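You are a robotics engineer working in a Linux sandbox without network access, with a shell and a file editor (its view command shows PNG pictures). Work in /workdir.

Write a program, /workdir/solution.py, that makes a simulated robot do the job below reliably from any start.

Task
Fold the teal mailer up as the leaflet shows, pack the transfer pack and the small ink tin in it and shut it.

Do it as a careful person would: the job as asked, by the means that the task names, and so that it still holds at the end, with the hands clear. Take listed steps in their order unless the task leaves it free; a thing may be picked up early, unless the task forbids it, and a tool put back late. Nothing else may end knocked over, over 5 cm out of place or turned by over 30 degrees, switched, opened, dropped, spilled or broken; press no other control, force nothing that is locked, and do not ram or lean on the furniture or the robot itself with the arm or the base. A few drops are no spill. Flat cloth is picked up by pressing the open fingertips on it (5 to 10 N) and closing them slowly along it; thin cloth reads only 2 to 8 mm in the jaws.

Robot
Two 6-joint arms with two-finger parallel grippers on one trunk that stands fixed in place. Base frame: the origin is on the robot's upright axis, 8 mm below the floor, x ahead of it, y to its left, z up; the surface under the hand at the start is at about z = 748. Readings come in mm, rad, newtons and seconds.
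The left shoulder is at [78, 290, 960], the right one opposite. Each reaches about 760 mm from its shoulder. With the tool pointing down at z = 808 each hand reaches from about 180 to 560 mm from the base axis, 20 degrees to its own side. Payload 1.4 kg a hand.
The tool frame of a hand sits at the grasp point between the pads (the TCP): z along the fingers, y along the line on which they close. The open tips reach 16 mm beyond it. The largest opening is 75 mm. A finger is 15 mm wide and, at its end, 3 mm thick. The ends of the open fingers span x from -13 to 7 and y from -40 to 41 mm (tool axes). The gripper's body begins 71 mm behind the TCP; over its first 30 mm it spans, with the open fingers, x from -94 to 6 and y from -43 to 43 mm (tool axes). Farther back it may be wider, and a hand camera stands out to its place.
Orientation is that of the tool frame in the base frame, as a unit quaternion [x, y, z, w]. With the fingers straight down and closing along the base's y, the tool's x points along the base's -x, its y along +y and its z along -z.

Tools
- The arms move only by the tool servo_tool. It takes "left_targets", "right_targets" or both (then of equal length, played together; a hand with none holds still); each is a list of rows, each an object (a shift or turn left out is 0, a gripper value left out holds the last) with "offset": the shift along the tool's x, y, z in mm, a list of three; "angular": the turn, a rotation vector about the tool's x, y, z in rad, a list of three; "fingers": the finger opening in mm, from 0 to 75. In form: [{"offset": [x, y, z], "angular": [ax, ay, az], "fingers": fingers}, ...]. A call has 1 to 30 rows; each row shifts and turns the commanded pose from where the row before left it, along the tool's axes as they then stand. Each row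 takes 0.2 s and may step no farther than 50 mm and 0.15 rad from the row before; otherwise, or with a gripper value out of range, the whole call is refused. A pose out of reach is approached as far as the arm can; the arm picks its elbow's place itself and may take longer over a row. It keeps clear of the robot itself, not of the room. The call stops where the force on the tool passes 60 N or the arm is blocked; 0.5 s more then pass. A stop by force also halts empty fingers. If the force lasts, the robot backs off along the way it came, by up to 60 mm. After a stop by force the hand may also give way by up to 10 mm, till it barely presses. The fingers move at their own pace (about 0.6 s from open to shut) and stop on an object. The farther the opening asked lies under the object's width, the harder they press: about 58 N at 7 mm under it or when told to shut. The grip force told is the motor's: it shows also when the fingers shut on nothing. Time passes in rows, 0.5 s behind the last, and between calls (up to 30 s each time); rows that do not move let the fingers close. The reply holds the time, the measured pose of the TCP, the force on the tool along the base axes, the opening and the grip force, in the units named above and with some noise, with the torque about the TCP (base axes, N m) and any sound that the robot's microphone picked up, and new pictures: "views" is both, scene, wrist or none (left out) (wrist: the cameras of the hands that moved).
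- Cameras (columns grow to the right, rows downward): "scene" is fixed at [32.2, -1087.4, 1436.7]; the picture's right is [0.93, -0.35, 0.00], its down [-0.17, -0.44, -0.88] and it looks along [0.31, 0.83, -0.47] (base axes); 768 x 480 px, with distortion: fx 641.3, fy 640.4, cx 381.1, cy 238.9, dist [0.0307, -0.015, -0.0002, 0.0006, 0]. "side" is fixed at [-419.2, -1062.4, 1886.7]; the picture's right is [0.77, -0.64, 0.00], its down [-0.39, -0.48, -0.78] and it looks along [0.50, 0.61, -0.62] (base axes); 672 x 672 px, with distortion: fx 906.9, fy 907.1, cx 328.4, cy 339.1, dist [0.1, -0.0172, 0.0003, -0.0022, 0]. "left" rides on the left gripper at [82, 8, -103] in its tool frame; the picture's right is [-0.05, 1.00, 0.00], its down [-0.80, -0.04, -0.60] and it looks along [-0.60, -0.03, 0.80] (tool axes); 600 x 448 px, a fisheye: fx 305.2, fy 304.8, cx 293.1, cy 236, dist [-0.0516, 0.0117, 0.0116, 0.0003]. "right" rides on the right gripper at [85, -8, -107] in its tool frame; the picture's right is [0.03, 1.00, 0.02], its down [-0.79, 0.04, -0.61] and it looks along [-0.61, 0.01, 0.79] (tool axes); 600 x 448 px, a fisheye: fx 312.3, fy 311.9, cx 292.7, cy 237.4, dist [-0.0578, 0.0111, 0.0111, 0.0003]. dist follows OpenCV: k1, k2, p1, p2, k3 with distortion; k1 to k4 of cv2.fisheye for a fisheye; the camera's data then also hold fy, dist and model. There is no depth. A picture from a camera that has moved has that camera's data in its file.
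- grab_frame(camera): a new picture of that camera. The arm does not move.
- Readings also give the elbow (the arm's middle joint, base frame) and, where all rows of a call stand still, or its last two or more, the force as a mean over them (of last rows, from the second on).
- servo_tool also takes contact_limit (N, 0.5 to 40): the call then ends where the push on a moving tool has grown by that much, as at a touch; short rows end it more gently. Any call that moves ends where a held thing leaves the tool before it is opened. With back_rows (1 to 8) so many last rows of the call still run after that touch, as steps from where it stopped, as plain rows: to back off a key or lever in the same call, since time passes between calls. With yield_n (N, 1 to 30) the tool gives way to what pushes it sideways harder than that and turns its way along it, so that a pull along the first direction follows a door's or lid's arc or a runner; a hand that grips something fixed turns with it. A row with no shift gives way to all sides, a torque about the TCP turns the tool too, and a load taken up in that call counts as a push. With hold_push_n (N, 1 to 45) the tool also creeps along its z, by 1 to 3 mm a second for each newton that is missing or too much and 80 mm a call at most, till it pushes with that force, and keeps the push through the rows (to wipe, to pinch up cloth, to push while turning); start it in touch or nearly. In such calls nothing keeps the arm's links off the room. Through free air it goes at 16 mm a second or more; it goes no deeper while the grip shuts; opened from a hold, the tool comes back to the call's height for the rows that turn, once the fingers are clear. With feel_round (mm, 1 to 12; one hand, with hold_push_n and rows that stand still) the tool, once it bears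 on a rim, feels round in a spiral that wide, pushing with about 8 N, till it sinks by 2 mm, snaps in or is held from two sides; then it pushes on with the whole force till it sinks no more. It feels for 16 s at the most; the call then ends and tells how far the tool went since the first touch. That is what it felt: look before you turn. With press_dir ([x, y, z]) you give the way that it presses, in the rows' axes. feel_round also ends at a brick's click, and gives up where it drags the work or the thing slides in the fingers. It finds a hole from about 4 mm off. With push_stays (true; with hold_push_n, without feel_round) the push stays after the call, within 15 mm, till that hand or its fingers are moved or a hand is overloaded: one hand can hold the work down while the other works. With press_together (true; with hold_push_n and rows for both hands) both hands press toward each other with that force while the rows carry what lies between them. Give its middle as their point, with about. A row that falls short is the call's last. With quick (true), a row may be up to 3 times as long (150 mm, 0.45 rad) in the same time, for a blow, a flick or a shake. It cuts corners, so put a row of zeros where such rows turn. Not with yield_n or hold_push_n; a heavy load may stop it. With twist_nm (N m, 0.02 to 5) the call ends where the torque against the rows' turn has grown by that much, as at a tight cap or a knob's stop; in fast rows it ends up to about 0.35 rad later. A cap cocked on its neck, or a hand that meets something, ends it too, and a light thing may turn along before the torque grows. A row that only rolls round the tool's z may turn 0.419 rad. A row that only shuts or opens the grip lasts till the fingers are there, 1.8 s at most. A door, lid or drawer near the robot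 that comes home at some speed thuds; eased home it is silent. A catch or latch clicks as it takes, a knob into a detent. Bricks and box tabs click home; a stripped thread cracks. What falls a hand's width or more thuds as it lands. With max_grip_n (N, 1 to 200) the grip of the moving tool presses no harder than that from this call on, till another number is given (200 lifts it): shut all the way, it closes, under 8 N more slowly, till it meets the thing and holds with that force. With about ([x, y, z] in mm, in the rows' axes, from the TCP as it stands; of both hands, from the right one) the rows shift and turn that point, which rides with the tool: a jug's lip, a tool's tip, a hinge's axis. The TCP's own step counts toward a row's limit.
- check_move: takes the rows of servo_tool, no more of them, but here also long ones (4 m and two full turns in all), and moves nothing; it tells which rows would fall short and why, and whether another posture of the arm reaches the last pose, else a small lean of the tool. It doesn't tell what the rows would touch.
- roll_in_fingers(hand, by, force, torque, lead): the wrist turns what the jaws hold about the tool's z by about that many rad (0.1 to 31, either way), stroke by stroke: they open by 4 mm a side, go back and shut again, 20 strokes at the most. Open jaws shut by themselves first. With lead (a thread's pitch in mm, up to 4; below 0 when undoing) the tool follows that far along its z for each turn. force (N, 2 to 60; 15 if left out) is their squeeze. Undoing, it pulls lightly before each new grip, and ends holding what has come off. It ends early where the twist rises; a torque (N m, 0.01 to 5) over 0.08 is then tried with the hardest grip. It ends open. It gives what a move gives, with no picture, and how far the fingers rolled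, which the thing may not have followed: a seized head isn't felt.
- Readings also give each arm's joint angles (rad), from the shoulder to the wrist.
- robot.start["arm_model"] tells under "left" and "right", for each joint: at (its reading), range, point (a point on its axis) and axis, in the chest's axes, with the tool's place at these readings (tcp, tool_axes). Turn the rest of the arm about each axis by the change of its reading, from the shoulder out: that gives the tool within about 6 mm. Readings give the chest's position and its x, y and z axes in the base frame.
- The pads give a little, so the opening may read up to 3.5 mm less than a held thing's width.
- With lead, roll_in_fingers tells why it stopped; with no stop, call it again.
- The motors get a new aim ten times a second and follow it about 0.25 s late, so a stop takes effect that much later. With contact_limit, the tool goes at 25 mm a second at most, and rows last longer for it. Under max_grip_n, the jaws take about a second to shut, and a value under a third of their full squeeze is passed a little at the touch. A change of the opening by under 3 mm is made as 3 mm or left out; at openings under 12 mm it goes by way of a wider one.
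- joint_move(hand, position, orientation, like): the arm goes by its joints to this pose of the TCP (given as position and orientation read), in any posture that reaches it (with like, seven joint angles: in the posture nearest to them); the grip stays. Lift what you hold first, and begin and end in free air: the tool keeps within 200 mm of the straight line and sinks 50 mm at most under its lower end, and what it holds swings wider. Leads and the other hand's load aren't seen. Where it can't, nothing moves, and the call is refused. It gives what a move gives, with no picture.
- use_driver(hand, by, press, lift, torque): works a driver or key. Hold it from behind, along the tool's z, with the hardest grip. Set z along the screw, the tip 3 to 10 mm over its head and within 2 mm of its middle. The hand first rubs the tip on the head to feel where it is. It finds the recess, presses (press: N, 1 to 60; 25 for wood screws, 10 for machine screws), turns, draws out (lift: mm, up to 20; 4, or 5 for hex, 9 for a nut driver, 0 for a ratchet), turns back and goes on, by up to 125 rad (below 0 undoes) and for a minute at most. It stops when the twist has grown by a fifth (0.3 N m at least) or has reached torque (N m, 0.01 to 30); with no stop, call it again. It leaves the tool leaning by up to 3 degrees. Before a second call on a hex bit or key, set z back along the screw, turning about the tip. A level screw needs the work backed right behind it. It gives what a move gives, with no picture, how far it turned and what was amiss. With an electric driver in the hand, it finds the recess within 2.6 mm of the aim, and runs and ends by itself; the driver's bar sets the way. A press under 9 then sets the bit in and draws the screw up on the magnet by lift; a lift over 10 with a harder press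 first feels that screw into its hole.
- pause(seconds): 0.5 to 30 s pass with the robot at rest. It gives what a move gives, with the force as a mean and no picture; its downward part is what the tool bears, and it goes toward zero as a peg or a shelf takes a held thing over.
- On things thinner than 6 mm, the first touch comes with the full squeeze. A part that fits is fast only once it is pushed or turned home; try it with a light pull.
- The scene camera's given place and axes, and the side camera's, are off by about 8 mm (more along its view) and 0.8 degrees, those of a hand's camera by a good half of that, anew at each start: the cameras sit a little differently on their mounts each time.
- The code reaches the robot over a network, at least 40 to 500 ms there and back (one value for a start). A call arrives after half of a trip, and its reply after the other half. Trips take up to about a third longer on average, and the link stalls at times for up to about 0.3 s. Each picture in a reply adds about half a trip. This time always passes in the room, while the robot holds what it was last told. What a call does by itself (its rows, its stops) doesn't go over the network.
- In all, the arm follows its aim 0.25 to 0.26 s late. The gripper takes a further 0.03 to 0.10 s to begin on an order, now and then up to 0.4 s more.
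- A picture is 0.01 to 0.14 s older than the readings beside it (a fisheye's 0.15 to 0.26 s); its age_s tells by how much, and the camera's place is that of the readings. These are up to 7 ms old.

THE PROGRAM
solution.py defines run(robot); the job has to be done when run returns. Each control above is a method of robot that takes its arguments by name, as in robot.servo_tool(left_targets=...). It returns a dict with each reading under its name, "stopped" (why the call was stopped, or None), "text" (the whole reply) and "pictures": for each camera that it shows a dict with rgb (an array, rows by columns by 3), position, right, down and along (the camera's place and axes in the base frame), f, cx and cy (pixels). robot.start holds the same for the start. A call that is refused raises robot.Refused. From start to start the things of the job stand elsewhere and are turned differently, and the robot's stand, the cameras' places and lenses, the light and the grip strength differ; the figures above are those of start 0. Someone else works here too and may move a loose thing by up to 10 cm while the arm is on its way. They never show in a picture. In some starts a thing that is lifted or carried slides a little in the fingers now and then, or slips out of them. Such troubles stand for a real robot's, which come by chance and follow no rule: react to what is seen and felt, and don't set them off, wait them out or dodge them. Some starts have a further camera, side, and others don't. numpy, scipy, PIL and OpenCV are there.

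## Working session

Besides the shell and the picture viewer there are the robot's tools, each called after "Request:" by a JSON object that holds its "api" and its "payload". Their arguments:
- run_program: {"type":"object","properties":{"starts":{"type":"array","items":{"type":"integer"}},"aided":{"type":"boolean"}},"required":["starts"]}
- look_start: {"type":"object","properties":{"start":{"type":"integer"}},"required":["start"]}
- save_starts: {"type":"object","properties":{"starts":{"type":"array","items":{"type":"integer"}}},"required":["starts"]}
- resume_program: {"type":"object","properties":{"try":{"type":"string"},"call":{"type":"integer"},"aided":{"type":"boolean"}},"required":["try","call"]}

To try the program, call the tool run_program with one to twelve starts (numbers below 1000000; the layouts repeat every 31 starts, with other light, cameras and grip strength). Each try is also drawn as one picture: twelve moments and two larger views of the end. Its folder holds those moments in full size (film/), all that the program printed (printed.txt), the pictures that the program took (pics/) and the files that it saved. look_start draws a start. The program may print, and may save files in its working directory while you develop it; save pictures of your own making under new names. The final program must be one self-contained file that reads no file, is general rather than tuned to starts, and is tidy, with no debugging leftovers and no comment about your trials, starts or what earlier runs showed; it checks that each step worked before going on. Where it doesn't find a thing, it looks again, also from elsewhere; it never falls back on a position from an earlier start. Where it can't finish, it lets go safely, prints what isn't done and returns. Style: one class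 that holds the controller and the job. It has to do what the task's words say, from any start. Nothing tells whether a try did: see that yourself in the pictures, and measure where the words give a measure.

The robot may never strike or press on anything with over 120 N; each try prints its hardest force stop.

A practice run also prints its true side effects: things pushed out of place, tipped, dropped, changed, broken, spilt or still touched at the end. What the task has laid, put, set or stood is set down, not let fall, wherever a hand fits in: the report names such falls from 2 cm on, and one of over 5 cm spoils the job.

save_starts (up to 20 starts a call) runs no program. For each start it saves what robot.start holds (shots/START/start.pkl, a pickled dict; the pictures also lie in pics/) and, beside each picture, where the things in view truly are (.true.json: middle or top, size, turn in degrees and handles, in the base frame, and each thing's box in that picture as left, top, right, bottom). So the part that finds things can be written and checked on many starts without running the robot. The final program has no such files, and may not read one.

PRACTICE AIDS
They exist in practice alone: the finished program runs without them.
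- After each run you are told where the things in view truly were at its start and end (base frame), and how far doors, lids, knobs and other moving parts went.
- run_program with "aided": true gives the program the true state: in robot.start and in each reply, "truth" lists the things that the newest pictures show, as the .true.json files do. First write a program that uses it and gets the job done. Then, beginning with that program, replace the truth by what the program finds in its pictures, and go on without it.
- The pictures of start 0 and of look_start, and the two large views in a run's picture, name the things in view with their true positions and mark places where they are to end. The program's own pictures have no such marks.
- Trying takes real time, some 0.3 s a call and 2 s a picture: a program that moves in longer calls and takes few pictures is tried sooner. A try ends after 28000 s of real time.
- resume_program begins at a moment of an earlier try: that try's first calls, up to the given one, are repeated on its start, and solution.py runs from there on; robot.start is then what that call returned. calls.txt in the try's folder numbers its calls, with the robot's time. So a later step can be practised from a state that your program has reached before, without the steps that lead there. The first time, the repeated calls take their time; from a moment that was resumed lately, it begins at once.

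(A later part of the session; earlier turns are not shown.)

```bash
cd /workdir && ls && ls src dev && wc -l src/*.py
```

```text
L
dev
pics
runs
shots
solution.py
src
start0
v
dev:
__pycache__
base.py
c1.py
c2.py
c3.py
c4.py
c5.py
c6.py
cam.py
chk.py
core.py
dry.py
ed.py
exp.py
fit0.py
kin.py
lab.py
m1.py
mk.sh
mont.py
r1.py
r2.py
r3.py
r4.py
r5.py
r6.py
r7.py
t1.py
t2.py
t3.py
t4.py
t5.py
t6.py
tools_summary.py
whole.py
x_crank.py
x_ear.py
x_front.py
x_front2.py
x_pry.py
x_zfold.py

src:
p1_geometry.py
p20_vision.py
p21_tracking.py
p22_strokes.py
p3_motion.py
p4_seeing.py
p5_placing.py
p6_folding.py
  262 src/p1_geometry.py
  299 src/p20_vision.py
   92 src/p21_tracking.py
   51 src/p22_strokes.py
  203 src/p3_motion.py
  136 src/p4_seeing.py
  175 src/p5_placing.py
  268 src/p6_folding.py
 1486 total
```

```bash
cd /workdir && cat src/p1_geometry.py src/p3_motion.py
```

```text
"""Folds the teal mailer up, packs the transfer pack and the ink tin, and shuts it.

Lengths are in mm, forces in N. The mailer's frame has its origin in the middle
of the floor panel: x along the width, y toward the lid, z up.
"""
import re
from collections import Counter, namedtuple
from contextlib import suppress

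import cv2
import numpy as np
from scipy.optimize import least_squares
from scipy.spatial.transform import Rotation

DEG = np.pi / 180
HANDS = ("left", "right")
UP = np.array([0.0, 0.0, 1.0])


# ------------------------------------------------------------------ poses

def rot(v):
    """Rotation matrix of a rotation vector."""
    v = np.asarray(v, float)
    a = np.sqrt(v @ v)
    if a < 1e-12:
        return np.eye(3)
    x, y, z = v / a
    k = np.array([[0, -z, y], [z, 0, -x], [-y, x, 0]])
    return np.eye(3) + np.sin(a) * k + (1 - np.cos(a)) * k @ k


def rotvec(r):
    v = np.array([r[2, 1] - r[1, 2], r[0, 2] - r[2, 0], r[1, 0] - r[0, 1]]) / 2
    s, c = np.sqrt(v @ v), (r[0, 0] + r[1, 1] + r[2, 2] - 1) / 2
    if s < 1e-3 and c < 0:
        return Rotation.from_matrix(r[:3, :3]).as_rotvec()
    return v * (np.arctan2(s, c) / s if s > 1e-12 else 1)


def pose(r=None, p=(0, 0, 0)):
    t = np.eye(4)
    if r is not None:
        t[:3, :3] = r
    t[:3, 3] = p
    return t


def shift(x=0, y=0, z=0):
    return pose(None, (x, y, z))


def twist(x):
    return pose(rot(x[:3]), x[3:6])


def flat_pose(x, y, z, yaw):
    return pose(rot([0, 0, yaw * DEG]), (x, y, z))


def yaw_of(t):
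    return np.arctan2(t[1, 0], t[0, 0]) / DEG


def inv(t):
    return pose(t[:3, :3].T, -t[:3, :3].T @ t[:3, 3])


def apply(t, p):
    return np.asarray(p, float) @ t[:3, :3].T + t[:3, 3]


def unit(v):
    v = np.asarray(v, float)
    return v / np.maximum(np.linalg.norm(v, axis=-1, keepdims=True), 1e-12)


def wrap(degrees):
    return (degrees + 180) % 360 - 180


def heading(degrees):
    return np.array([np.cos(degrees * DEG), np.sin(degrees * DEG), 0.0])


def apart(a, b):
    """How far two places of the mailer differ, at about its side walls."""
    return np.linalg.norm((a - b)[:2, 3]) + 100 * DEG * abs(wrap(yaw_of(a) - yaw_of(b)))


def blend(a, b, s):
    turn = rot(s * rotvec(a[:3, :3].T @ b[:3, :3]))
    return pose(a[:3, :3] @ turn, a[:3, 3] + s * (b[:3, 3] - a[:3, 3]))


def aim(camera_side, lean=0, lean_to=0):
    """Tool axes: fingers down, the camera toward one heading, the wrist leant toward another."""
    x = heading(camera_side)
    return rot(lean * DEG * heading(lean_to + 90)) @ np.array([x, np.cross(-UP, x), -UP]).T


# ------------------------------------------------------------------ the arms

JOINTS = [0, 1, 3, 4, 5, 6]
TIP = shift(z=16)                                   # from the TCP to the fingers' ends
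STIFFNESS = np.array([80, 80, 80, 17, 17, 14]) * 1e3  # N mm per rad
FRICTION_LAG = np.array([0.003, 0.012, 0.006, 0.004, 0.006, 0.006])
RANGE_MARGIN = np.c_[[0.04, 0.04, 0.5, 0.04, 0.04, 0.04], [-0.04] * 6]    # the elbow is never quite stretched
LINK_MASS = np.array([1.4, 1.0, 0.47, 0.4, 0.6])
# An arm's errors: joint offsets (6), sag per N m (4), its mount (6), its camera's mount (6).
ERROR_MEAN = np.r_[np.zeros(6), np.array([0.08, 0.1, 0.65, 0.8]) * DEG, np.zeros(12)]
ERROR_SPREAD = np.r_[[2 * DEG] * 6, np.array([0.07, 0.1, 0.2, 0.4]) * DEG,
                     np.array([0.4, 0.5, 0.01]) * DEG, [10.0, 8.0, 6.0], [0.3 * DEG] * 3, [2.5, 2.5, 5.0]]


def arm_chain(start, hand):
    m, chest = start["arm_model"][hand], np.array(start["chest position"])
    u, _, vt = np.linalg.svd(np.array(m["tool_axes"]).T)
    return {"at": np.array(m["at"])[JOINTS], "range": np.array(m["range"])[JOINTS] + RANGE_MARGIN,
            "point": np.array(m["point"])[JOINTS] + chest, "axis": unit(np.array(m["axis"])[JOINTS]),
            "tip": pose(u @ vt, np.array(m["tcp"]) + chest) @ TIP}


def forward(chain, q):
    """Pose of the fingertips, with a point on and the direction of each joint's axis."""
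    r, p, points, axes = np.eye(3), np.zeros(3), [], []
    for axis, point, angle in zip(chain["axis"], chain["point"], q - chain["at"]):
        points.append(r @ point + p)
        axes.append(r @ axis)
        turn = rot(axis * angle)
        p, r = p + r @ (point - turn @ point), r @ turn
    return pose(r, p) @ chain["tip"], np.array(points), np.array(axes)


def inverse(chain, goal, q, steps=25):
    """Joint angles near q for a fingertip pose, and by how much they miss it."""
    q = np.array(q, float)
    for _ in range(steps):
        t, points, axes = forward(chain, q)
        e = np.r_[goal[:3, 3] - t[:3, 3], 200 * rotvec(goal[:3, :3] @ t[:3, :3].T)]
        if e @ e < 2e-3:
            break
        j = np.r_[np.cross(axes, t[:3, 3] - points).T, 200 * axes.T]
        d = np.linalg.solve(j.T @ j + 10 * np.eye(6), j.T @ e)
        q = np.clip(q + d * min(1, 0.5 / max(np.abs(d).max(), 1e-9)), *chain["range"].T)
    return q, np.sqrt(e @ e)


def joint_error(chain, errors, q):
    """How far the links stand from the motors' readings: offsets, and sag under their weight."""
    t, p, a = forward(chain, q)
    centres = np.array([(p[1] + p[2]) / 2, (p[2] + p[3]) / 2, (p[3] + p[4]) / 2, p[5], apply(t, [-44, 0, -116])])
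    torque = [9.81e-3 * (LINK_MASS[j - 1:] @ (centres[j - 1:] - p[j])) @ [a[j][1], -a[j][0], 0] for j in range(1, 5)]
    return errors[:6] + np.r_[0, errors[6:10] * torque, 0]


def true_tip(chain, errors, q):
    return twist(errors[10:16]) @ forward(chain, q + joint_error(chain, errors, q))[0]


def finger_hull(side, opening):
    """Corners of one finger in the fingertips' frame."""
    corners = [(7, 0, 0), (-7, 0, 0), (7, 4, 0), (-7, 4, 0), (10, 0, -82), (-60, 0, -82), (-50, 0, -58),
               (10, 22, -62), (10, 22, -82), (-60, 22, -82)]
    return np.array([(x, side * (y + opening / 2), z) for x, y, z in corners], float)


def arm_balls(chain, q):
    """Balls (x, y, z, radius) that cover an arm from the elbow to the root of the fingers."""
    t, p, a = forward(chain, q)
    body = [(x, y, -96, 24) for x in (-10, -44, -78) for y in (-28, 28)]
    body += [(-44, 0, -130, 33), (-44, 0, -165, 33), (-44, 0, -195, 35), (15, 0, -130, 12), (50, 0, -130, 12)]
    body = np.array(body + [(93, 0, -130, 24)], float)
    links = [(*(p[3] + s * (p[2] - p[3])), 40) for s in np.linspace(0, 1, 7)] + [(*p[4], 42)]
    return np.r_[links, np.c_[apply(t, body[:, :3]), body[:, 3]]]


# ------------------------------------------------------------------ the mailer

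HALF_CARD = 1.5
FLOOR_X, FLOOR_Y = 103.2, 61.4
WALL, EAR_X, WING_X, LID = 63.0, 99.8, 92.0, 119.7


def die_line():
    """The blank's panels: name -> (parent, point on the crease, crease direction, outline)."""
    def both(half):
        return half + [(-x, y) for x, y in half[::-1]]

    panels = {
        "floor": (None, (0, 61.4), (-1, 0), both([(103.2, -61.4), (103.2, 61.4)])),
        "front": ("floor", (0, -61.4), (-1, 0), both([(99.8, -124.4), (99.8, -61.4)])),
        "back": ("floor", (0, 61.4), (1, 0), both([(99.8, 61.4), (99.8, 124.5)])),
        "lid": ("back", (0, 124.5), (1, 0), both([(92, 124.5), (92, 244.2)])),
        "tuck": ("lid", (0, 244.2), (1, 0), both([(88.5, 244.2), (88.5, 284), (84, 296), (72, 301)])),
    }
    ear = [(99.8, 64.5), (153, 64.5), (157, 68), (157, 106.5), (131, 120), (99.8, 122.5)]
    beside = {
        "outer": ("floor", 103.2, [(103.2, -61.4), (166.2, -61.4), (166.2, 61.4), (103.2, 61.4)]),
        "top": ("outer", 166.2, [(166.2, -58), (172.9, -58), (172.9, 58), (166.2, 58)]),
        "inner": ("top", 172.9, [(172.9, -58), (234, -55), (234, 55), (172.9, 58)]),
        "front ear": ("front", 99.8, [(x, -y) for x, y in ear[::-1]]),
        "back ear": ("back", 99.8, ear),
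        "wing": ("lid", 92, [(92, 128), (105, 132), (118, 141.5), (132, 157), (146.5, 178), (146.5, 220), (92, 238)]),
    }
    for side, s in (("left", -1), ("right", 1)):
        for name, (parent, crease, outline) in beside.items():
            parent = f"{side} {parent}" if parent in beside else parent
            panels[f"{side} {name}"] = (parent, (s * crease, 0), (0, -s), [(s * x, y) for x, y in outline[::s]])
    return {name: (parent, np.array([*point, 0.0]), np.array([*axis, 0.0]), np.array(outline, float))
            for name, (parent, point, axis, outline) in panels.items()}


PANELS = die_line()
FLAT = dict.fromkeys(PANELS, 0.0)


def panel_poses(floor, angles):
    """For each panel, the pose that takes it from the flat blank to where it stands. The floor can tip backward."""
    poses = {}
    for name, (parent, point, axis, _) in PANELS.items():
        r = rot(axis * angles[name] * DEG)
        poses[name] = poses.get(parent, floor) @ pose(r, point - r @ point)
    return poses


def placed(panel, point, angles):
    """Where a point of the flat blank gets to, in the mailer's frame, with some creases bent."""
    return apply(panel_poses(np.eye(4), {**FLAT, **angles})[panel], point)


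def edge_samples(step=5.0):
    """Points along all panels' edges, in the flat blank: panel number, point, outward direction."""
    rows = []
    for k, (_, _, _, outline) in enumerate(PANELS.values()):
        for a, b in zip(outline, np.roll(outline, -1, 0)):
            length, t = np.linalg.norm(b - a), unit(b - a)
            if length > 10:
                rows += [(k, *(a + t * s), 0, t[1], -t[0], 0) for s in np.linspace(3, length - 3, int(length / step))]
    rows = np.array(rows)
    notch = (np.abs(rows[:, 1]) < 13) & (rows[:, 2] < -120)
    tab = (np.abs(rows[:, 1]) > 233) & (np.abs(np.abs(rows[:, 2]) - 31.5) < 12)
    rows = rows[~notch & ~tab]
    return rows[:, 0].astype(int), rows[:, 1:4], rows[:, 4:7]


EDGE_PANEL, EDGE_POINT, EDGE_OUT = edge_samples()


def card_depth(poses, eye, points):
    """Where the rays from the eye through the points first meet card, as a share of the way."""
    depth = np.full(len(points), np.inf)
    for name, t in poses.items():
        outline = PANELS[name][3]
        o, d = apply(inv(t), eye), (points - eye) @ t[:3, :3]
        s = (np.sign(o[2]) * HALF_CARD - o[2]) / np.where(np.abs(d[:, 2]) < 1e-6, 1e-6, d[:, 2])
        hit = o[:2] + s[:, None] * d[:, :2]
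        along = np.roll(outline, -1, 0) - outline
        out = np.c_[along[:, 1], -along[:, 0]]
        inside = (hit @ out.T <= (outline * out).sum(1)).all(1) & (s > 0)
        depth = np.where(inside, np.minimum(depth, s), depth)
    return depth


# ------------------------------------------------------------------ the job

Stance = namedtuple("Stance", "pose opening push")    # the fingertips' pose, the gap between them, their force
SIDE = {"left": -1, "right": 1}
OTHER = {"left": "right", "right": "left"}
MOST_STRAIN = 0.155                                   # rad that a joint's aim may lie beyond its place
TABLE_Z, TABLE_Z_SPREAD = 742.0, 8.0
WORK_X = 390.0                                        # how far ahead of the robot the mailer is handiest
THING_GRIP = 14.0
LOOKOUTS = ((45, 0), (5, 0), (-45, 0), (20, -85), (58, 0), (-10, 85), (-70, 0))    # turn, roll
FRONT = flat_pose(0, 0, 0, -90)                       # the base frame, turned like the mailer at work


def pushing(stance, factor):
    return stance._replace(push=factor * stance.push)


def raised(stance, height):
    return Stance(shift(z=height) @ stance.pose, stance.opening, np.zeros(3))


def drawn_back(stance, by):
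    return Stance(stance.pose @ shift(z=-by), stance.opening, np.zeros(3))


def moved(stance, by):
    return stance._replace(pose=shift(*by) @ stance.pose)


def unpack(hand, stance):
    """A stance as numbers to go straight between: place, lean, the camera's heading, opening, push."""
    across = np.cross(-UP, stance.pose[:3, 2])
    lean = unit(across) * np.arctan2(np.linalg.norm(across), -stance.pose[2, 2])
    home = -140 * SIDE[hand]
    side = home + wrap(yaw_of(rot(-lean) @ stance.pose[:3, :3]) - home)
    return np.r_[stance.pose[:3, 3], lean, side, stance.opening, stance.push]


class MailerJob:
    """Drives both arms and does the job. A step that goes wrong raises RuntimeError."""

    def __init__(self, robot):
        self.robot = robot
        self.reply = robot.start
        self.chain = {hand: arm_chain(robot.start, hand) for hand in HANDS}
        self.errors = {hand: ERROR_MEAN.copy() for hand in HANDS}
        self.mount = {hand: inv(self.read_pose(hand)) @ camera_pose(robot.start["pictures"][hand]) for hand in HANDS}
        self.droop = {hand: np.zeros(6) for hand in HANDS}
        self.command, self.aimed, self.lag, self.goal = {}, {}, {}, {}
        for hand in HANDS:
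            self.take_over(hand)
        self.failures = (RuntimeError, robot.Refused)
        self.views, self.sightings, self.placements, self.things = [], [], [], {}
        self.floor = self.ground = self.room = None
        self.angles, self.clicks, self.done = dict(FLAT), 0, set()

    # ---------------------------------------------------------- moving

    def read_pose(self, hand):
        turn = Rotation.from_quat(self.reply[f"{hand}_orientation"]).as_matrix()
        return pose(turn, self.reply[f"{hand}_position"]) @ TIP

    def joints(self, hand):
        free = {**self.chain[hand], "range": self.chain[hand]["range"] + (-1, 1)}
        return inverse(free, self.read_pose(hand), np.array(self.reply[f"{hand}_joint angles"])[JOINTS])[0]

    def tip(self, hand):
        return true_tip(self.chain[hand], self.errors[hand], self.joints(hand))

    def width(self, hand):
        return self.reply[f"{hand}_gripper_width"]

    def take_over(self, hand):
        """Goes on from where the arm has got to."""
        self.command[hand], self.aimed[hand], self.lag[hand] = self.read_pose(hand), self.joints(hand), np.zeros(6)
        self.goal[hand] = Stance(self.tip(hand), self.width(hand), np.zeros(3))

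    def stance(self, hand, point, tool, opening=0, finger=0, push=(0, 0, 0), frame=None):
        """A stance given for the right hand in the mailer's frame; the left hand gets its mirror image.

        With finger (1 or -1, along the tool's y) the point is that finger's tip, else the middle.
        """
        mirror = (self.floor if frame is None else frame) @ np.diag([SIDE[hand], 1, 1, 1])
        local = pose(tool, point) @ shift(y=-finger * opening / 2)
        return Stance(mirror @ local @ np.diag([1, SIDE[hand], 1, 1]), opening, mirror[:3, :3] @ push)

    def solve(self, hand, target, q):
        """The motor angles near q that truly put the fingertips at a pose, and by how much they miss it."""
        chain, errors = self.chain[hand], self.errors[hand]
        error = joint_error(chain, errors, q)
        links, miss = inverse({**chain, "range": chain["range"] + error[:, None]}, inv(twist(errors[10:16])) @ target, q + error)
        return links - joint_error(chain, errors, links - joint_error(chain, errors, links)), miss

    def homeward(self, hand, point):
        """The heading from a point to a hand's shoulder, and how far that is."""
        x, y, _ = self.chain[hand]["point"][0] - point
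        return np.arctan2(y, x) / DEG, np.hypot(x, y)

    def easy_posture(self, hand, stance):
        """Joint angles well within their ranges, with the arm turned toward a stance."""
        chain, home = self.chain[hand], self.homeward(hand, stance.pose[:3, 3])[0]
        easy = pose(aim(home, 15, home), chain["point"][0] * (1, 1, 0) - 380 * heading(home) + 880 * UP)
        return inverse(chain, easy, chain["at"], 60)[0]

    def plan(self, hand, stances, slack):
        """The servo rows for a run of stances, allowing for the joints' friction and softness."""
        chain, q, lag, command = self.chain[hand], self.aimed[hand], self.lag[hand], self.command[hand]
        (_, opening, push), rows = self.goal[hand], []
        for stance, following in zip(stances, stances[1:] + stances[-1:]):
            before, (q, miss) = q, self.solve(hand, stance.pose, q)
            if miss > slack:
                raise RuntimeError(f"the {hand} hand can't reach {stance.pose[:3, 3].round()}")
            tip, points, axes = forward(chain, q)
            give = np.cross(axes, tip[:3, 3] - points) / STIFFNESS[:, None]
            lag = np.clip(lag + 2 * (q - before) + 0.5 * give @ (stance.push - push), -FRICTION_LAG, FRICTION_LAG)
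            strain = give @ stance.push
            strain *= MOST_STRAIN / max(np.abs(strain).max(), MOST_STRAIN)
            step = TIP @ inv(command) @ forward(chain, q + lag + strain + self.droop[hand])[0] @ inv(TIP)
            step = blend(np.eye(4), step, 1 / max(1, np.linalg.norm(step[:3, 3]) / 49, np.linalg.norm(rotvec(step)) / 0.148))
            command, push = command @ inv(TIP) @ step @ TIP, stance.push
            rows.append({"offset": step[:3, 3].tolist(), "angular": rotvec(step).tolist()})
            change = abs(stance.opening - opening)
            if change >= 4 or (change > 0.5 and following.opening == stance.opening):
                opening = rows[-1]["fingers"] = float(np.clip(stance.opening, 0, 75))
        return rows, (q, lag, command, stances[-1])

    def move(self, paths, step=35, sliding=3, slack=5, **options):
        """Takes one or both hands through their stances, together and on straight lines.

        sliding: how often to go on when the robot stops because card has slid between the fingers;
        slack: by how much the arm may fall short of a pose.
        """
        dense = {hand: [self.goal[hand]] for hand in paths}
        for k in range(max(map(len, paths.values()))):
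            legs = {hand: (dense[hand][-1], path[min(k, len(path) - 1)]) for hand, path in paths.items()}
            ends = {hand: [unpack(hand, stance) for stance in leg] for hand, leg in legs.items()}
            count = 1 + int(max(max(np.linalg.norm(d[:3]) / step, (np.linalg.norm(d[3:6]) + abs(d[6]) * DEG) / 0.125,
                                    abs(d[7]) / min(step, 20), np.linalg.norm(d[8:]) / 3)
                                for d in (b - a for a, b in ends.values())))
            for hand, (a, b) in ends.items():
                dense[hand] += [Stance(pose(rot(x[3:6]) @ aim(x[6]), x[:3]), x[7], x[8:])
                                for x in np.linspace(a, b, count + 1)[1:-1]] + [legs[hand][1]]
        plans = {hand: self.plan(hand, stances[1:], slack) for hand, stances in dense.items()}
        for hand, (rows, state) in plans.items():
            self.aimed[hand], self.lag[hand], self.command[hand], self.goal[hand] = state
        for k in range(0, len(rows), 30):
            targets = {f"{hand}_targets": plan[0][k:k + 30] for hand, plan in plans.items()}
            self.reply = self.robot.servo_tool(**targets, **options)
            self.clicks += str(self.reply.get("heard")).count("click")
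            trouble = self.reply["stopped"] or [f"{key}: {why}" for key, why in self.reply.items() if "out of reach" in key]
            if trouble:
                rest = {hand: [self.goal[hand]] for hand in HANDS}
                for hand in HANDS if self.reply["stopped"] else paths:
                    self.take_over(hand)
                slid = re.search(r"row (\d+).*left the tool", str(trouble))
                if not (slid and sliding):
                    raise RuntimeError(f"a move was cut short ({trouble})")
                rest.update({hand: stances[k + int(slid[1]):] for hand, stances in dense.items()})
                return self.move(rest, step, sliding - 1, slack)

    def go(self, hand, *stances, **options):
        self.move({hand: stances}, **options)

    def jump(self, hand, stance):
        """Goes to a stance in free air by the joints, which also makes the commanded pose known exactly."""
        q = self.solve(hand, stance.pose, self.easy_posture(hand, stance))[0]
        command = forward(self.chain[hand], q)[0]
        self.reply = self.robot.joint_move(hand=hand, position=(command @ inv(TIP))[:3, 3].tolist(),
                                           orientation=Rotation.from_matrix(command[:3, :3]).as_quat().tolist())
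        self.aimed[hand], self.lag[hand], self.command[hand] = q, np.zeros(6), command
        self.goal[hand] = stance._replace(opening=self.goal[hand].opening)

    def lookout(self, hand, turn=25, roll=0):
        """High over the table, by so many degrees toward the other hand, looking away from the shoulder or aside."""
        point = np.array([300, 60, 1000]) + 260 * heading(90 + turn)
        return self.stance(hand, point, aim(turn + roll - 90, 12, turn - 90), frame=FRONT)

    def travel(self, hand, stance):
        """Goes to a stance in free air by a way that stays high till the hand is nearly over it."""
        home, reach = self.homeward(hand, stance.pose[:3, 3])
        over = max(0, reach - 440) * heading(home) + np.clip((self.goal[hand].pose - stance.pose)[2, 3], 0, 120) * UP
        self.go(hand, *[moved(stance, over)][:int(over[2] > 20)], stance, step=36, slack=120)

    def park(self, hand):
        self.go(hand, self.lookout(hand, 0), slack=80)

    def release(self):
        """Eases off, lets go, and lifts both hands clear of everything, from wherever they have got to."""
        for hand in HANDS:
            self.take_over(hand)
        for hand in sorted(HANDS, key=lambda h: -self.goal[h].pose[2, 3]):
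            opened = self.goal[hand]._replace(opening=min(75, self.width(hand) + 14))
            back = drawn_back(opened, 45)
            with suppress(*self.failures):
                self.move({hand: [opened, opened, back, raised(back, max(0, 990 - back.pose[2, 3]))]}, 25, slack=200, max_grip_n=200)
            with suppress(*self.failures):
                self.jump(hand, self.lookout(hand, 10))

    def recover(self, trouble):
        print(f"Trying again: {trouble}.")
        self.release()
```

```bash
cd /workdir && cat src/p4_seeing.py src/p5_placing.py
```

```text
    # ---------------------------------------------------------- seeing

    def camera(self, hand, q, errors):
        return true_tip(self.chain[hand], errors, q) @ self.mount[hand] @ twist(errors[16:])

    def view(self, name):
        """A new picture of the camera of a hand that rests in free air, with the arms masked out."""
        picture = self.robot.grab_frame(camera=name)["pictures"][name]
        self.droop[name] += 0.2 * np.clip(self.aimed[name] - self.joints(name), -0.015, 0.015)
        hulls, balls = [], []
        for hand in HANDS:
            q, errors = self.joints(hand), self.errors[hand]
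            hulls += [apply(self.tip(hand), finger_hull(side, self.width(hand))) for side in (-1, 1)]
            arm = arm_balls(self.chain[hand], q + joint_error(self.chain[hand], errors, q))
            arm[:, :3] = apply(twist(errors[10:16]), arm[:, :3])
            balls += list(arm[:-3] if hand == name else arm)
        view = make_view(picture, self.camera(name, self.joints(name), self.errors[name]), hulls, balls)
        return {**view, "hand": name, "joints": self.joints(name)}

    def settle(self):
        self.reply = self.robot.pause(seconds=0.5)

    def sight(self, hand, anew=False):
        """Measures a hand's camera against the flat blank, and learns the arm's errors from it."""
        view = self.view(hand)
        self.views.append(view)
        known = sum(s[0] == hand for s in self.sightings)
        seen = sight_blank(view, self.floor, known < 4 or anew) if known else None
        if seen is None:
            guess, score = search_blank(view, self.floor[2, 3] if self.placements else TABLE_Z)
            seen = sight_blank(view, guess, True) if score > 0.35 else None
        if seen is None:
            return False
        found = view["pose"] @ inv(seen[0])
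        if not self.placements or anew or (known and apart(found, self.floor) > (12 if known >= 4 else 40)):
            self.placements.append([*found[:2, 3], yaw_of(found)])
        self.sightings.append((hand, len(self.placements) - 1, self.joints(hand), *seen))
        self.adjust()
        return True

    def adjust(self):
        """Fits both arms' errors, the table's height and the blank's places to all sightings."""
        count = len(self.placements)
        mean = np.r_[ERROR_MEAN, ERROR_MEAN, TABLE_Z, np.ravel(self.placements)]
        spread = np.r_[ERROR_SPREAD, ERROR_SPREAD, TABLE_Z_SPREAD, [300, 300, 90] * count]
        x = np.r_[self.errors["left"], self.errors["right"], mean[44:]]

        def miss(own, hand, q, camera, weight):
            e = inv(flat_pose(own[23], own[24], own[22], own[25]) @ camera) @ self.camera(hand, q, own[:22])
            return weight @ np.r_[rotvec(e), e[:3, 3]]

        for _ in range(2):
            r, j = np.zeros((len(self.sightings), 6)), np.zeros((len(self.sightings), 6, len(x)))
            for n, (hand, place, *seen) in enumerate(self.sightings):
                own = np.r_[22 * HANDS.index(hand) + np.arange(22), 44, 45 + 3 * place + np.arange(3)]
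                r[n] = miss(x[own], hand, *seen)
                j[n][:, own] = np.array([miss(x[own] + d, hand, *seen) - r[n] for d in np.diag(spread[own] * 1e-4)]).T / 1e-4
            trust = np.ones(len(r))
            for _ in range(4):
                information = np.einsum("n,nia,nib->ab", trust, j, j) + np.eye(len(x))
                step = -np.linalg.solve(information, np.einsum("n,nia,ni->a", trust, j, r) + (x - mean) / spread)
                trust = 1 / (1 + ((r + j @ step) ** 2).sum(1) / 30)
            x = x + step * spread
        self.errors = {"left": x[:22], "right": x[22:44]}
        for hand in HANDS:
            self.goal[hand] = self.goal[hand]._replace(pose=true_tip(self.chain[hand], self.errors[hand], self.aimed[hand]))
        self.placements = x[45:].reshape(-1, 3).tolist()
        self.floor = flat_pose(x[-3], x[-2], x[44], x[-1])

    def look_out(self, turn, roll=0):
        self.move({hand: [self.lookout(hand, turn, roll)] for hand in HANDS})
        self.settle()

    def survey(self):
        """Looks over the table: finds the blank, the pack and the tin, the table's edge and what else stands there."""
        for hand in HANDS:
            self.jump(hand, self.lookout(hand, 45))
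        for count, lookout in enumerate(LOOKOUTS):
            if count < 4 or min(sum(s[0] == hand for s in self.sightings) for hand in HANDS) < 2:
                self.look_out(*lookout)
                for hand in HANDS:
                    self.sight(hand)
        if not self.sightings:
            raise RuntimeError("the flat mailer wasn't found")
        views = [{**view, "pose": self.camera(view["hand"], view["joints"], self.errors[view["hand"]])} for view in self.views]
        self.spot(views)
        self.ground, self.room = chart_table(views, self.floor, self.things.values())

    def find_blank(self):
        """Measures the blank again after it may have moved."""
        for turn in (40, 10, 58):
            self.look_out(turn)
            first = self.sight("left", True)
            if self.sight("right", not first) or first:
                return self.spot(self.views[-2:])
        raise RuntimeError("the flat mailer was lost from sight")

    def search(self, name):
        for lookout in LOOKOUTS:
            self.look_out(*lookout)
            self.spot([self.view(hand) for hand in HANDS])
            if name in self.things:
                return
        raise RuntimeError(f"the {name} wasn't found")

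    def overview(self, hand):
        return self.stance(hand, (150, -20, 175), aim(-65, 12, -60))

    def look(self, *hands, at=()):
        """Measures the mailer from above with one hand's camera, or with both after letting go of it."""
        if not hands:
            self.let_go()
        self.move({hand: [self.overview(hand)] for hand in hands or HANDS}, 45, slack=60)
        self.measure(hands or HANDS, at)

    def measure(self, hands, parts):
        """Finds the mailer's place and folds from where the hands are, searching for the named parts."""
        self.settle()
        self.views = [self.view(hand) for hand in hands]
        fit = track(self.views, self.floor, self.angles, parts)
        if fit["share"] < 0.6 or fit["count"] < 40:
            raise RuntimeError("the mailer isn't where it was")
        self.floor, self.angles = fit["floor"], fit["angles"]

    def calibrate(self):
        """Shows each hand's camera the flat blank from postures like those of the work."""
        postures = [((150, -40, 120), (-90, 40, 0)), ((130, 90, 140), (-70, 55, -30)), ((70, 40, 200), (-60, 30, -70)),
                    ((60, 20, 150), (-10, 45, -90)), ((70, -10, 110), (25, 10, -60)), ((40, 0, 130), (-10, 25, 0)),
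                    ((-10, -40, 130), (-130, 20, 0)), ((80, -70, 110), (-90, 0, 0))]
        for hand in HANDS:
            self.park(OTHER[hand])
            for point, tool in postures:
                self.go(hand, self.stance(hand, point, aim(*tool)), slack=40)
                self.settle()
                self.sight(hand)

    # ---------------------------------------------------------- the pack and the tin

    def table(self):
        return self.floor[2, 3] - HALF_CARD

    def reaches(self, hand, *stances):
        farther = shift(*(-5 * heading(self.homeward(hand, stances[0].pose[:3, 3])[0])))
        return all(self.solve(hand, farther @ stance.pose, self.easy_posture(hand, stance))[1] < 1 for stance in stances)

    def spot(self, views):
        """Notes where the pack and the tin lie, by the pictures that agree and see them from nearest."""
        seen = {}
        for view in views:
            for name, things in things_in(view, self.table()).items():
                seen.setdefault(name, []).extend((t, np.linalg.norm(t.centre - view["pose"][:3, 3]) ** -3) for t in things
                                                 if min(self.homeward(hand, t.centre)[1] for hand in HANDS) < 700)
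        for name, things in seen.items():
            if things:
                self.things[name] = max(things, key=lambda a: a[1] + sum(w for t, w in things if np.linalg.norm(t.centre - a[0].centre) < 30))[0]

    def grasp(self, hand, name, upright):
        """Open fingers on the table, astride a thing, as upright as the arm's reach allows."""
        thing = self.things[name]
        home = self.homeward(hand, thing.centre)[0]
        best = home + 0.2 * wrap(yaw_of(self.goal[hand].pose) - home)
        sides = sorted((thing.yaw, thing.yaw + 180), key=lambda side: abs(wrap(side - best))) if name == PACK else [home]
        leans = [(lean, tilt) for lean in (0, 9, 18, 26, 34, -10, -20) for tilt in (0, 3, -3, 7, -7, 11, -11)
                 if not upright or (0 <= lean <= 18 and abs(tilt) <= 3)]
        for lean, tilt in sorted(leans, key=lambda x: abs(x[0] - 4) + 4 * abs(x[1])):
            for side in sides:
                stance = Stance(pose(aim(side) @ rot([tilt * DEG, -lean * DEG, 0]), thing.centre), 75, -UP)
                stance = stance._replace(pose=shift(z=40 * abs(tilt) * DEG) @ stance.pose)
                if self.reaches(hand, stance, raised(stance, 60)):
                    return stance
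        raise RuntimeError(f"the {name} is out of reach")

    def pick(self, name, upright=False):
        """Takes a thing off the table. Returns the hand, and its pose in the thing's frame."""
        for _ in range(5):
            hand, expected = self.nearer_hand(name), self.things[name]
            stance = self.grasp(hand, name, upright)
            self.travel(hand, raised(stance, 60))
            self.settle()
            del self.things[name]
            self.spot([self.view(hand)])
            if name in self.things and np.linalg.norm(self.things[name].centre - expected.centre) < 20:
                break
        else:
            raise RuntimeError(f"the {name} wasn't found under the hand")
        stance, thing = self.grasp(hand, name, upright), self.things.pop(name)
        self.go(hand, raised(stance, 30))
        self.go(hand, pushing(stance, 0), pushing(stance, 2.5), pushing(stance, 2.5), step=10)
        height = (self.tip(hand) - stance.pose)[2, 3]
        if height > 11:
            raise RuntimeError(f"a finger came down on the {name}")
        stance = raised(stance, height + 3)
        self.go(hand, stance, stance)
        self.shut_on(hand, THING_GRIP)
        side = yaw_of(stance.pose)
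        held = inv(flat_pose(*thing.centre, side)) @ self.tip(hand)
        held[1, 3], held[2, 3] = 0, held[2, 3] - height
        self.go(hand, raised(self.goal[hand], 22), step=15)
        self.check_held(hand, name)
        return hand, held, thing

    def shut_on(self, hand, force):
        self.reply = self.robot.servo_tool(**{f"{hand}_targets": [{"fingers": 0}] + [{}] * 3}, max_grip_n=force)
        self.goal[hand] = self.goal[hand]._replace(opening=0)

    def check_held(self, hand, name):
        if not 40 < self.width(hand) < 68:
            raise RuntimeError(f"the {name} isn't in the fingers")

    def set_down(self, hand, *stances):
        """Lowers what a hand holds till it bears on what is under it, and lets go."""
        last = stances[-1]._replace(push=-2 * UP)
        self.go(hand, *stances, last, last, step=12)
        free = Stance(pose(last.pose[:3, :3], (*last.pose[:2, 3], self.tip(hand)[2, 3] + 1)), self.width(hand) + 9, np.zeros(3))
        self.goal[hand] = last._replace(opening=self.width(hand))
        self.go(hand, free, free, free, raised(free, 25), raised(free, 85), step=20, max_grip_n=200)

    def set_aside(self, name, clear):
        """Moves a thing to the nearest spot of the table that a chart gives as clear."""
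        hand, thing, grid = self.nearer_hand(name), self.things[name], table_grid(self.table(), CELL)
        reach = np.linalg.norm((grid - self.chain[hand]["point"][0])[..., :2], axis=2)
        spare = np.min([clear - 12, self.ground - 15, self.room - 20], 0) - thing.length / 2
        cost = np.linalg.norm(grid - thing.centre, axis=2) + 4 * np.maximum(np.abs(reach - 340) - 100, 0) - 20 * np.minimum(spare, 0)
        spot = grid.reshape(-1, 3)[(cost + 1e4 * (grid[..., 0] < 250)).argmin()]
        hand, held, thing = self.pick(name)
        side = self.homeward(hand, spot)[0]
        down = Stance(flat_pose(*spot, side) @ held, 0, np.zeros(3))
        self.go(hand, raised(down, 20), step=22, slack=40)
        self.set_down(hand, down)
        self.things[name] = thing._replace(centre=spot, yaw=side)

    def nearer_hand(self, name):
        if name not in self.things:
            self.search(name)
        return min(HANDS, key=lambda hand: self.homeward(hand, self.things[name].centre)[1])

    def put_in(self, name, x, aside):
        """Sets a thing down in the open box at a place along its width, coming down a little aside of that."""
        def at(x, y, z):
            frame = self.floor @ flat_pose(x, y, z + HALF_CARD, 90 - 90 * SIDE[hand])
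            return Stance(frame @ held, 0, np.zeros(3))

        if self.homeward(self.nearer_hand(name), self.things[name].centre)[1] > 490:
            self.set_aside(name, distance_from(draw_blank([self.floor])))
        self.park(OTHER[self.nearer_hand(name)])
        hand, held, _ = self.pick(name, upright=True)
        self.go(hand, raised(self.goal[hand], 30), at(190 * SIDE[hand], -25, 78), at(x + aside, -15, 78), step=25, slack=60)
        self.check_held(hand, name)
        self.set_down(hand, at(x + aside, 1, 70), at(x + aside, 1, 8), at(x, 1, 4), at(x, 1, 0))

    # ---------------------------------------------------------- placing the mailer

    def work_place(self):
        """The place nearest to the handiest one where the blank has room and its floor lies on the table."""
        def cost(place):
            crowded = max(0, 10 - look_up(self.room, apply(place, RIM)).min())
            over = max(0, 12 - look_up(self.ground, apply(place, np.c_[PANELS["floor"][3], np.zeros(4)])).min())
            return np.linalg.norm(place[:2, 3] - (WORK_X, 0)) + 3 * abs(yaw_of(place) + 90) + 3 * crowded + 1.5 * over

        return min((flat_pose(WORK_X + x, y, self.floor[2, 3], yaw) for x in range(-18, 25, 6) for y in range(-30, 31, 15)
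                    for yaw in (-96, -93, -90, -87, -84)), key=cost)

    def slide(self, nooks, places):
        """Slides the blank through some places with both hands' fingertips on the table, in two of its nooks."""
        def at(hand, place, out=0, push=(0, 0, 0)):
            nook = nooks[HANDS.index(hand)]
            point = apply(place, nook[:3] + out * heading(nook[3]) - HALF_CARD * UP)
            home, reach = self.homeward(hand, point)
            return Stance(pose(aim(home, np.interp(reach, (380, 465, 490, 570), (-10, 0, 8, 30)), home), point), 0, np.array(push))

        def along(hand):
            tips = np.array([[at(h, place).pose[:3, 3] for place in places] for h in (hand, OTHER[hand])])
            pushes = 2.4 * unit(np.gradient(tips[0], axis=0)) + 0.8 * unit(tips[1] - tips[0]) - 2 * UP
            return [at(hand, place, 0, push) for place, push in zip(places, pushes)]

        self.move({hand: [raised(at(hand, places[0], 16), 65)] for hand in HANDS})
        self.settle()
        for hand in HANDS:
            self.sight(hand)
        if apart(self.floor, places[0]) > 25:
            return
        first, last = self.floor, places[-1]
        inward = {hand: -2 * UP - 3 * first[:3, :3] @ heading(nook[3]) for hand, nook in zip(HANDS, nooks)}
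        self.move({hand: [raised(at(hand, first, 16), 15)] for hand in HANDS})
        self.move({hand: [at(hand, first, 12), at(hand, first, 12, -2 * UP), at(hand, first, 0, inward[hand]), *along(hand),
                          along(hand)[-1], at(hand, last), raised(at(hand, last, 5), 25)] for hand in HANDS}, 14)
        self.floor = last

    def place_blank(self):
        """Turns the blank's front to the robot, with the pack and the tin out of its way."""
        target = self.work_place()
        for _ in range(12):
            there = np.linalg.norm((self.floor - target)[:2, 3]) < 14 and abs(wrap(yaw_of(self.floor) - yaw_of(target))) < 4
            shoulders = [self.chain[hand]["point"][0] for hand in HANDS]
            strokes = [] if there else plan_strokes(self.floor, target, shoulders, self.ground, self.room)
            swept = draw_blank([self.floor] + [place for _, places in strokes for place in places])
            clear = np.minimum(distance_from(swept) - 25, distance_from(draw_blank([target])) - 50)
            in_way = [name for name, t in self.things.items() if look_up(clear, [t.centre])[0] < t.length / 2]
            if not in_way and not strokes:
                break
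            try:
                if in_way:
                    self.set_aside(in_way[0], clear)
                else:
                    self.slide(*strokes[0])
            except self.failures as trouble:
                self.recover(trouble)
            self.find_blank()
        if apart(self.floor, target) > 45:
            raise RuntimeError("the blank couldn't be brought within reach of both hands")
```

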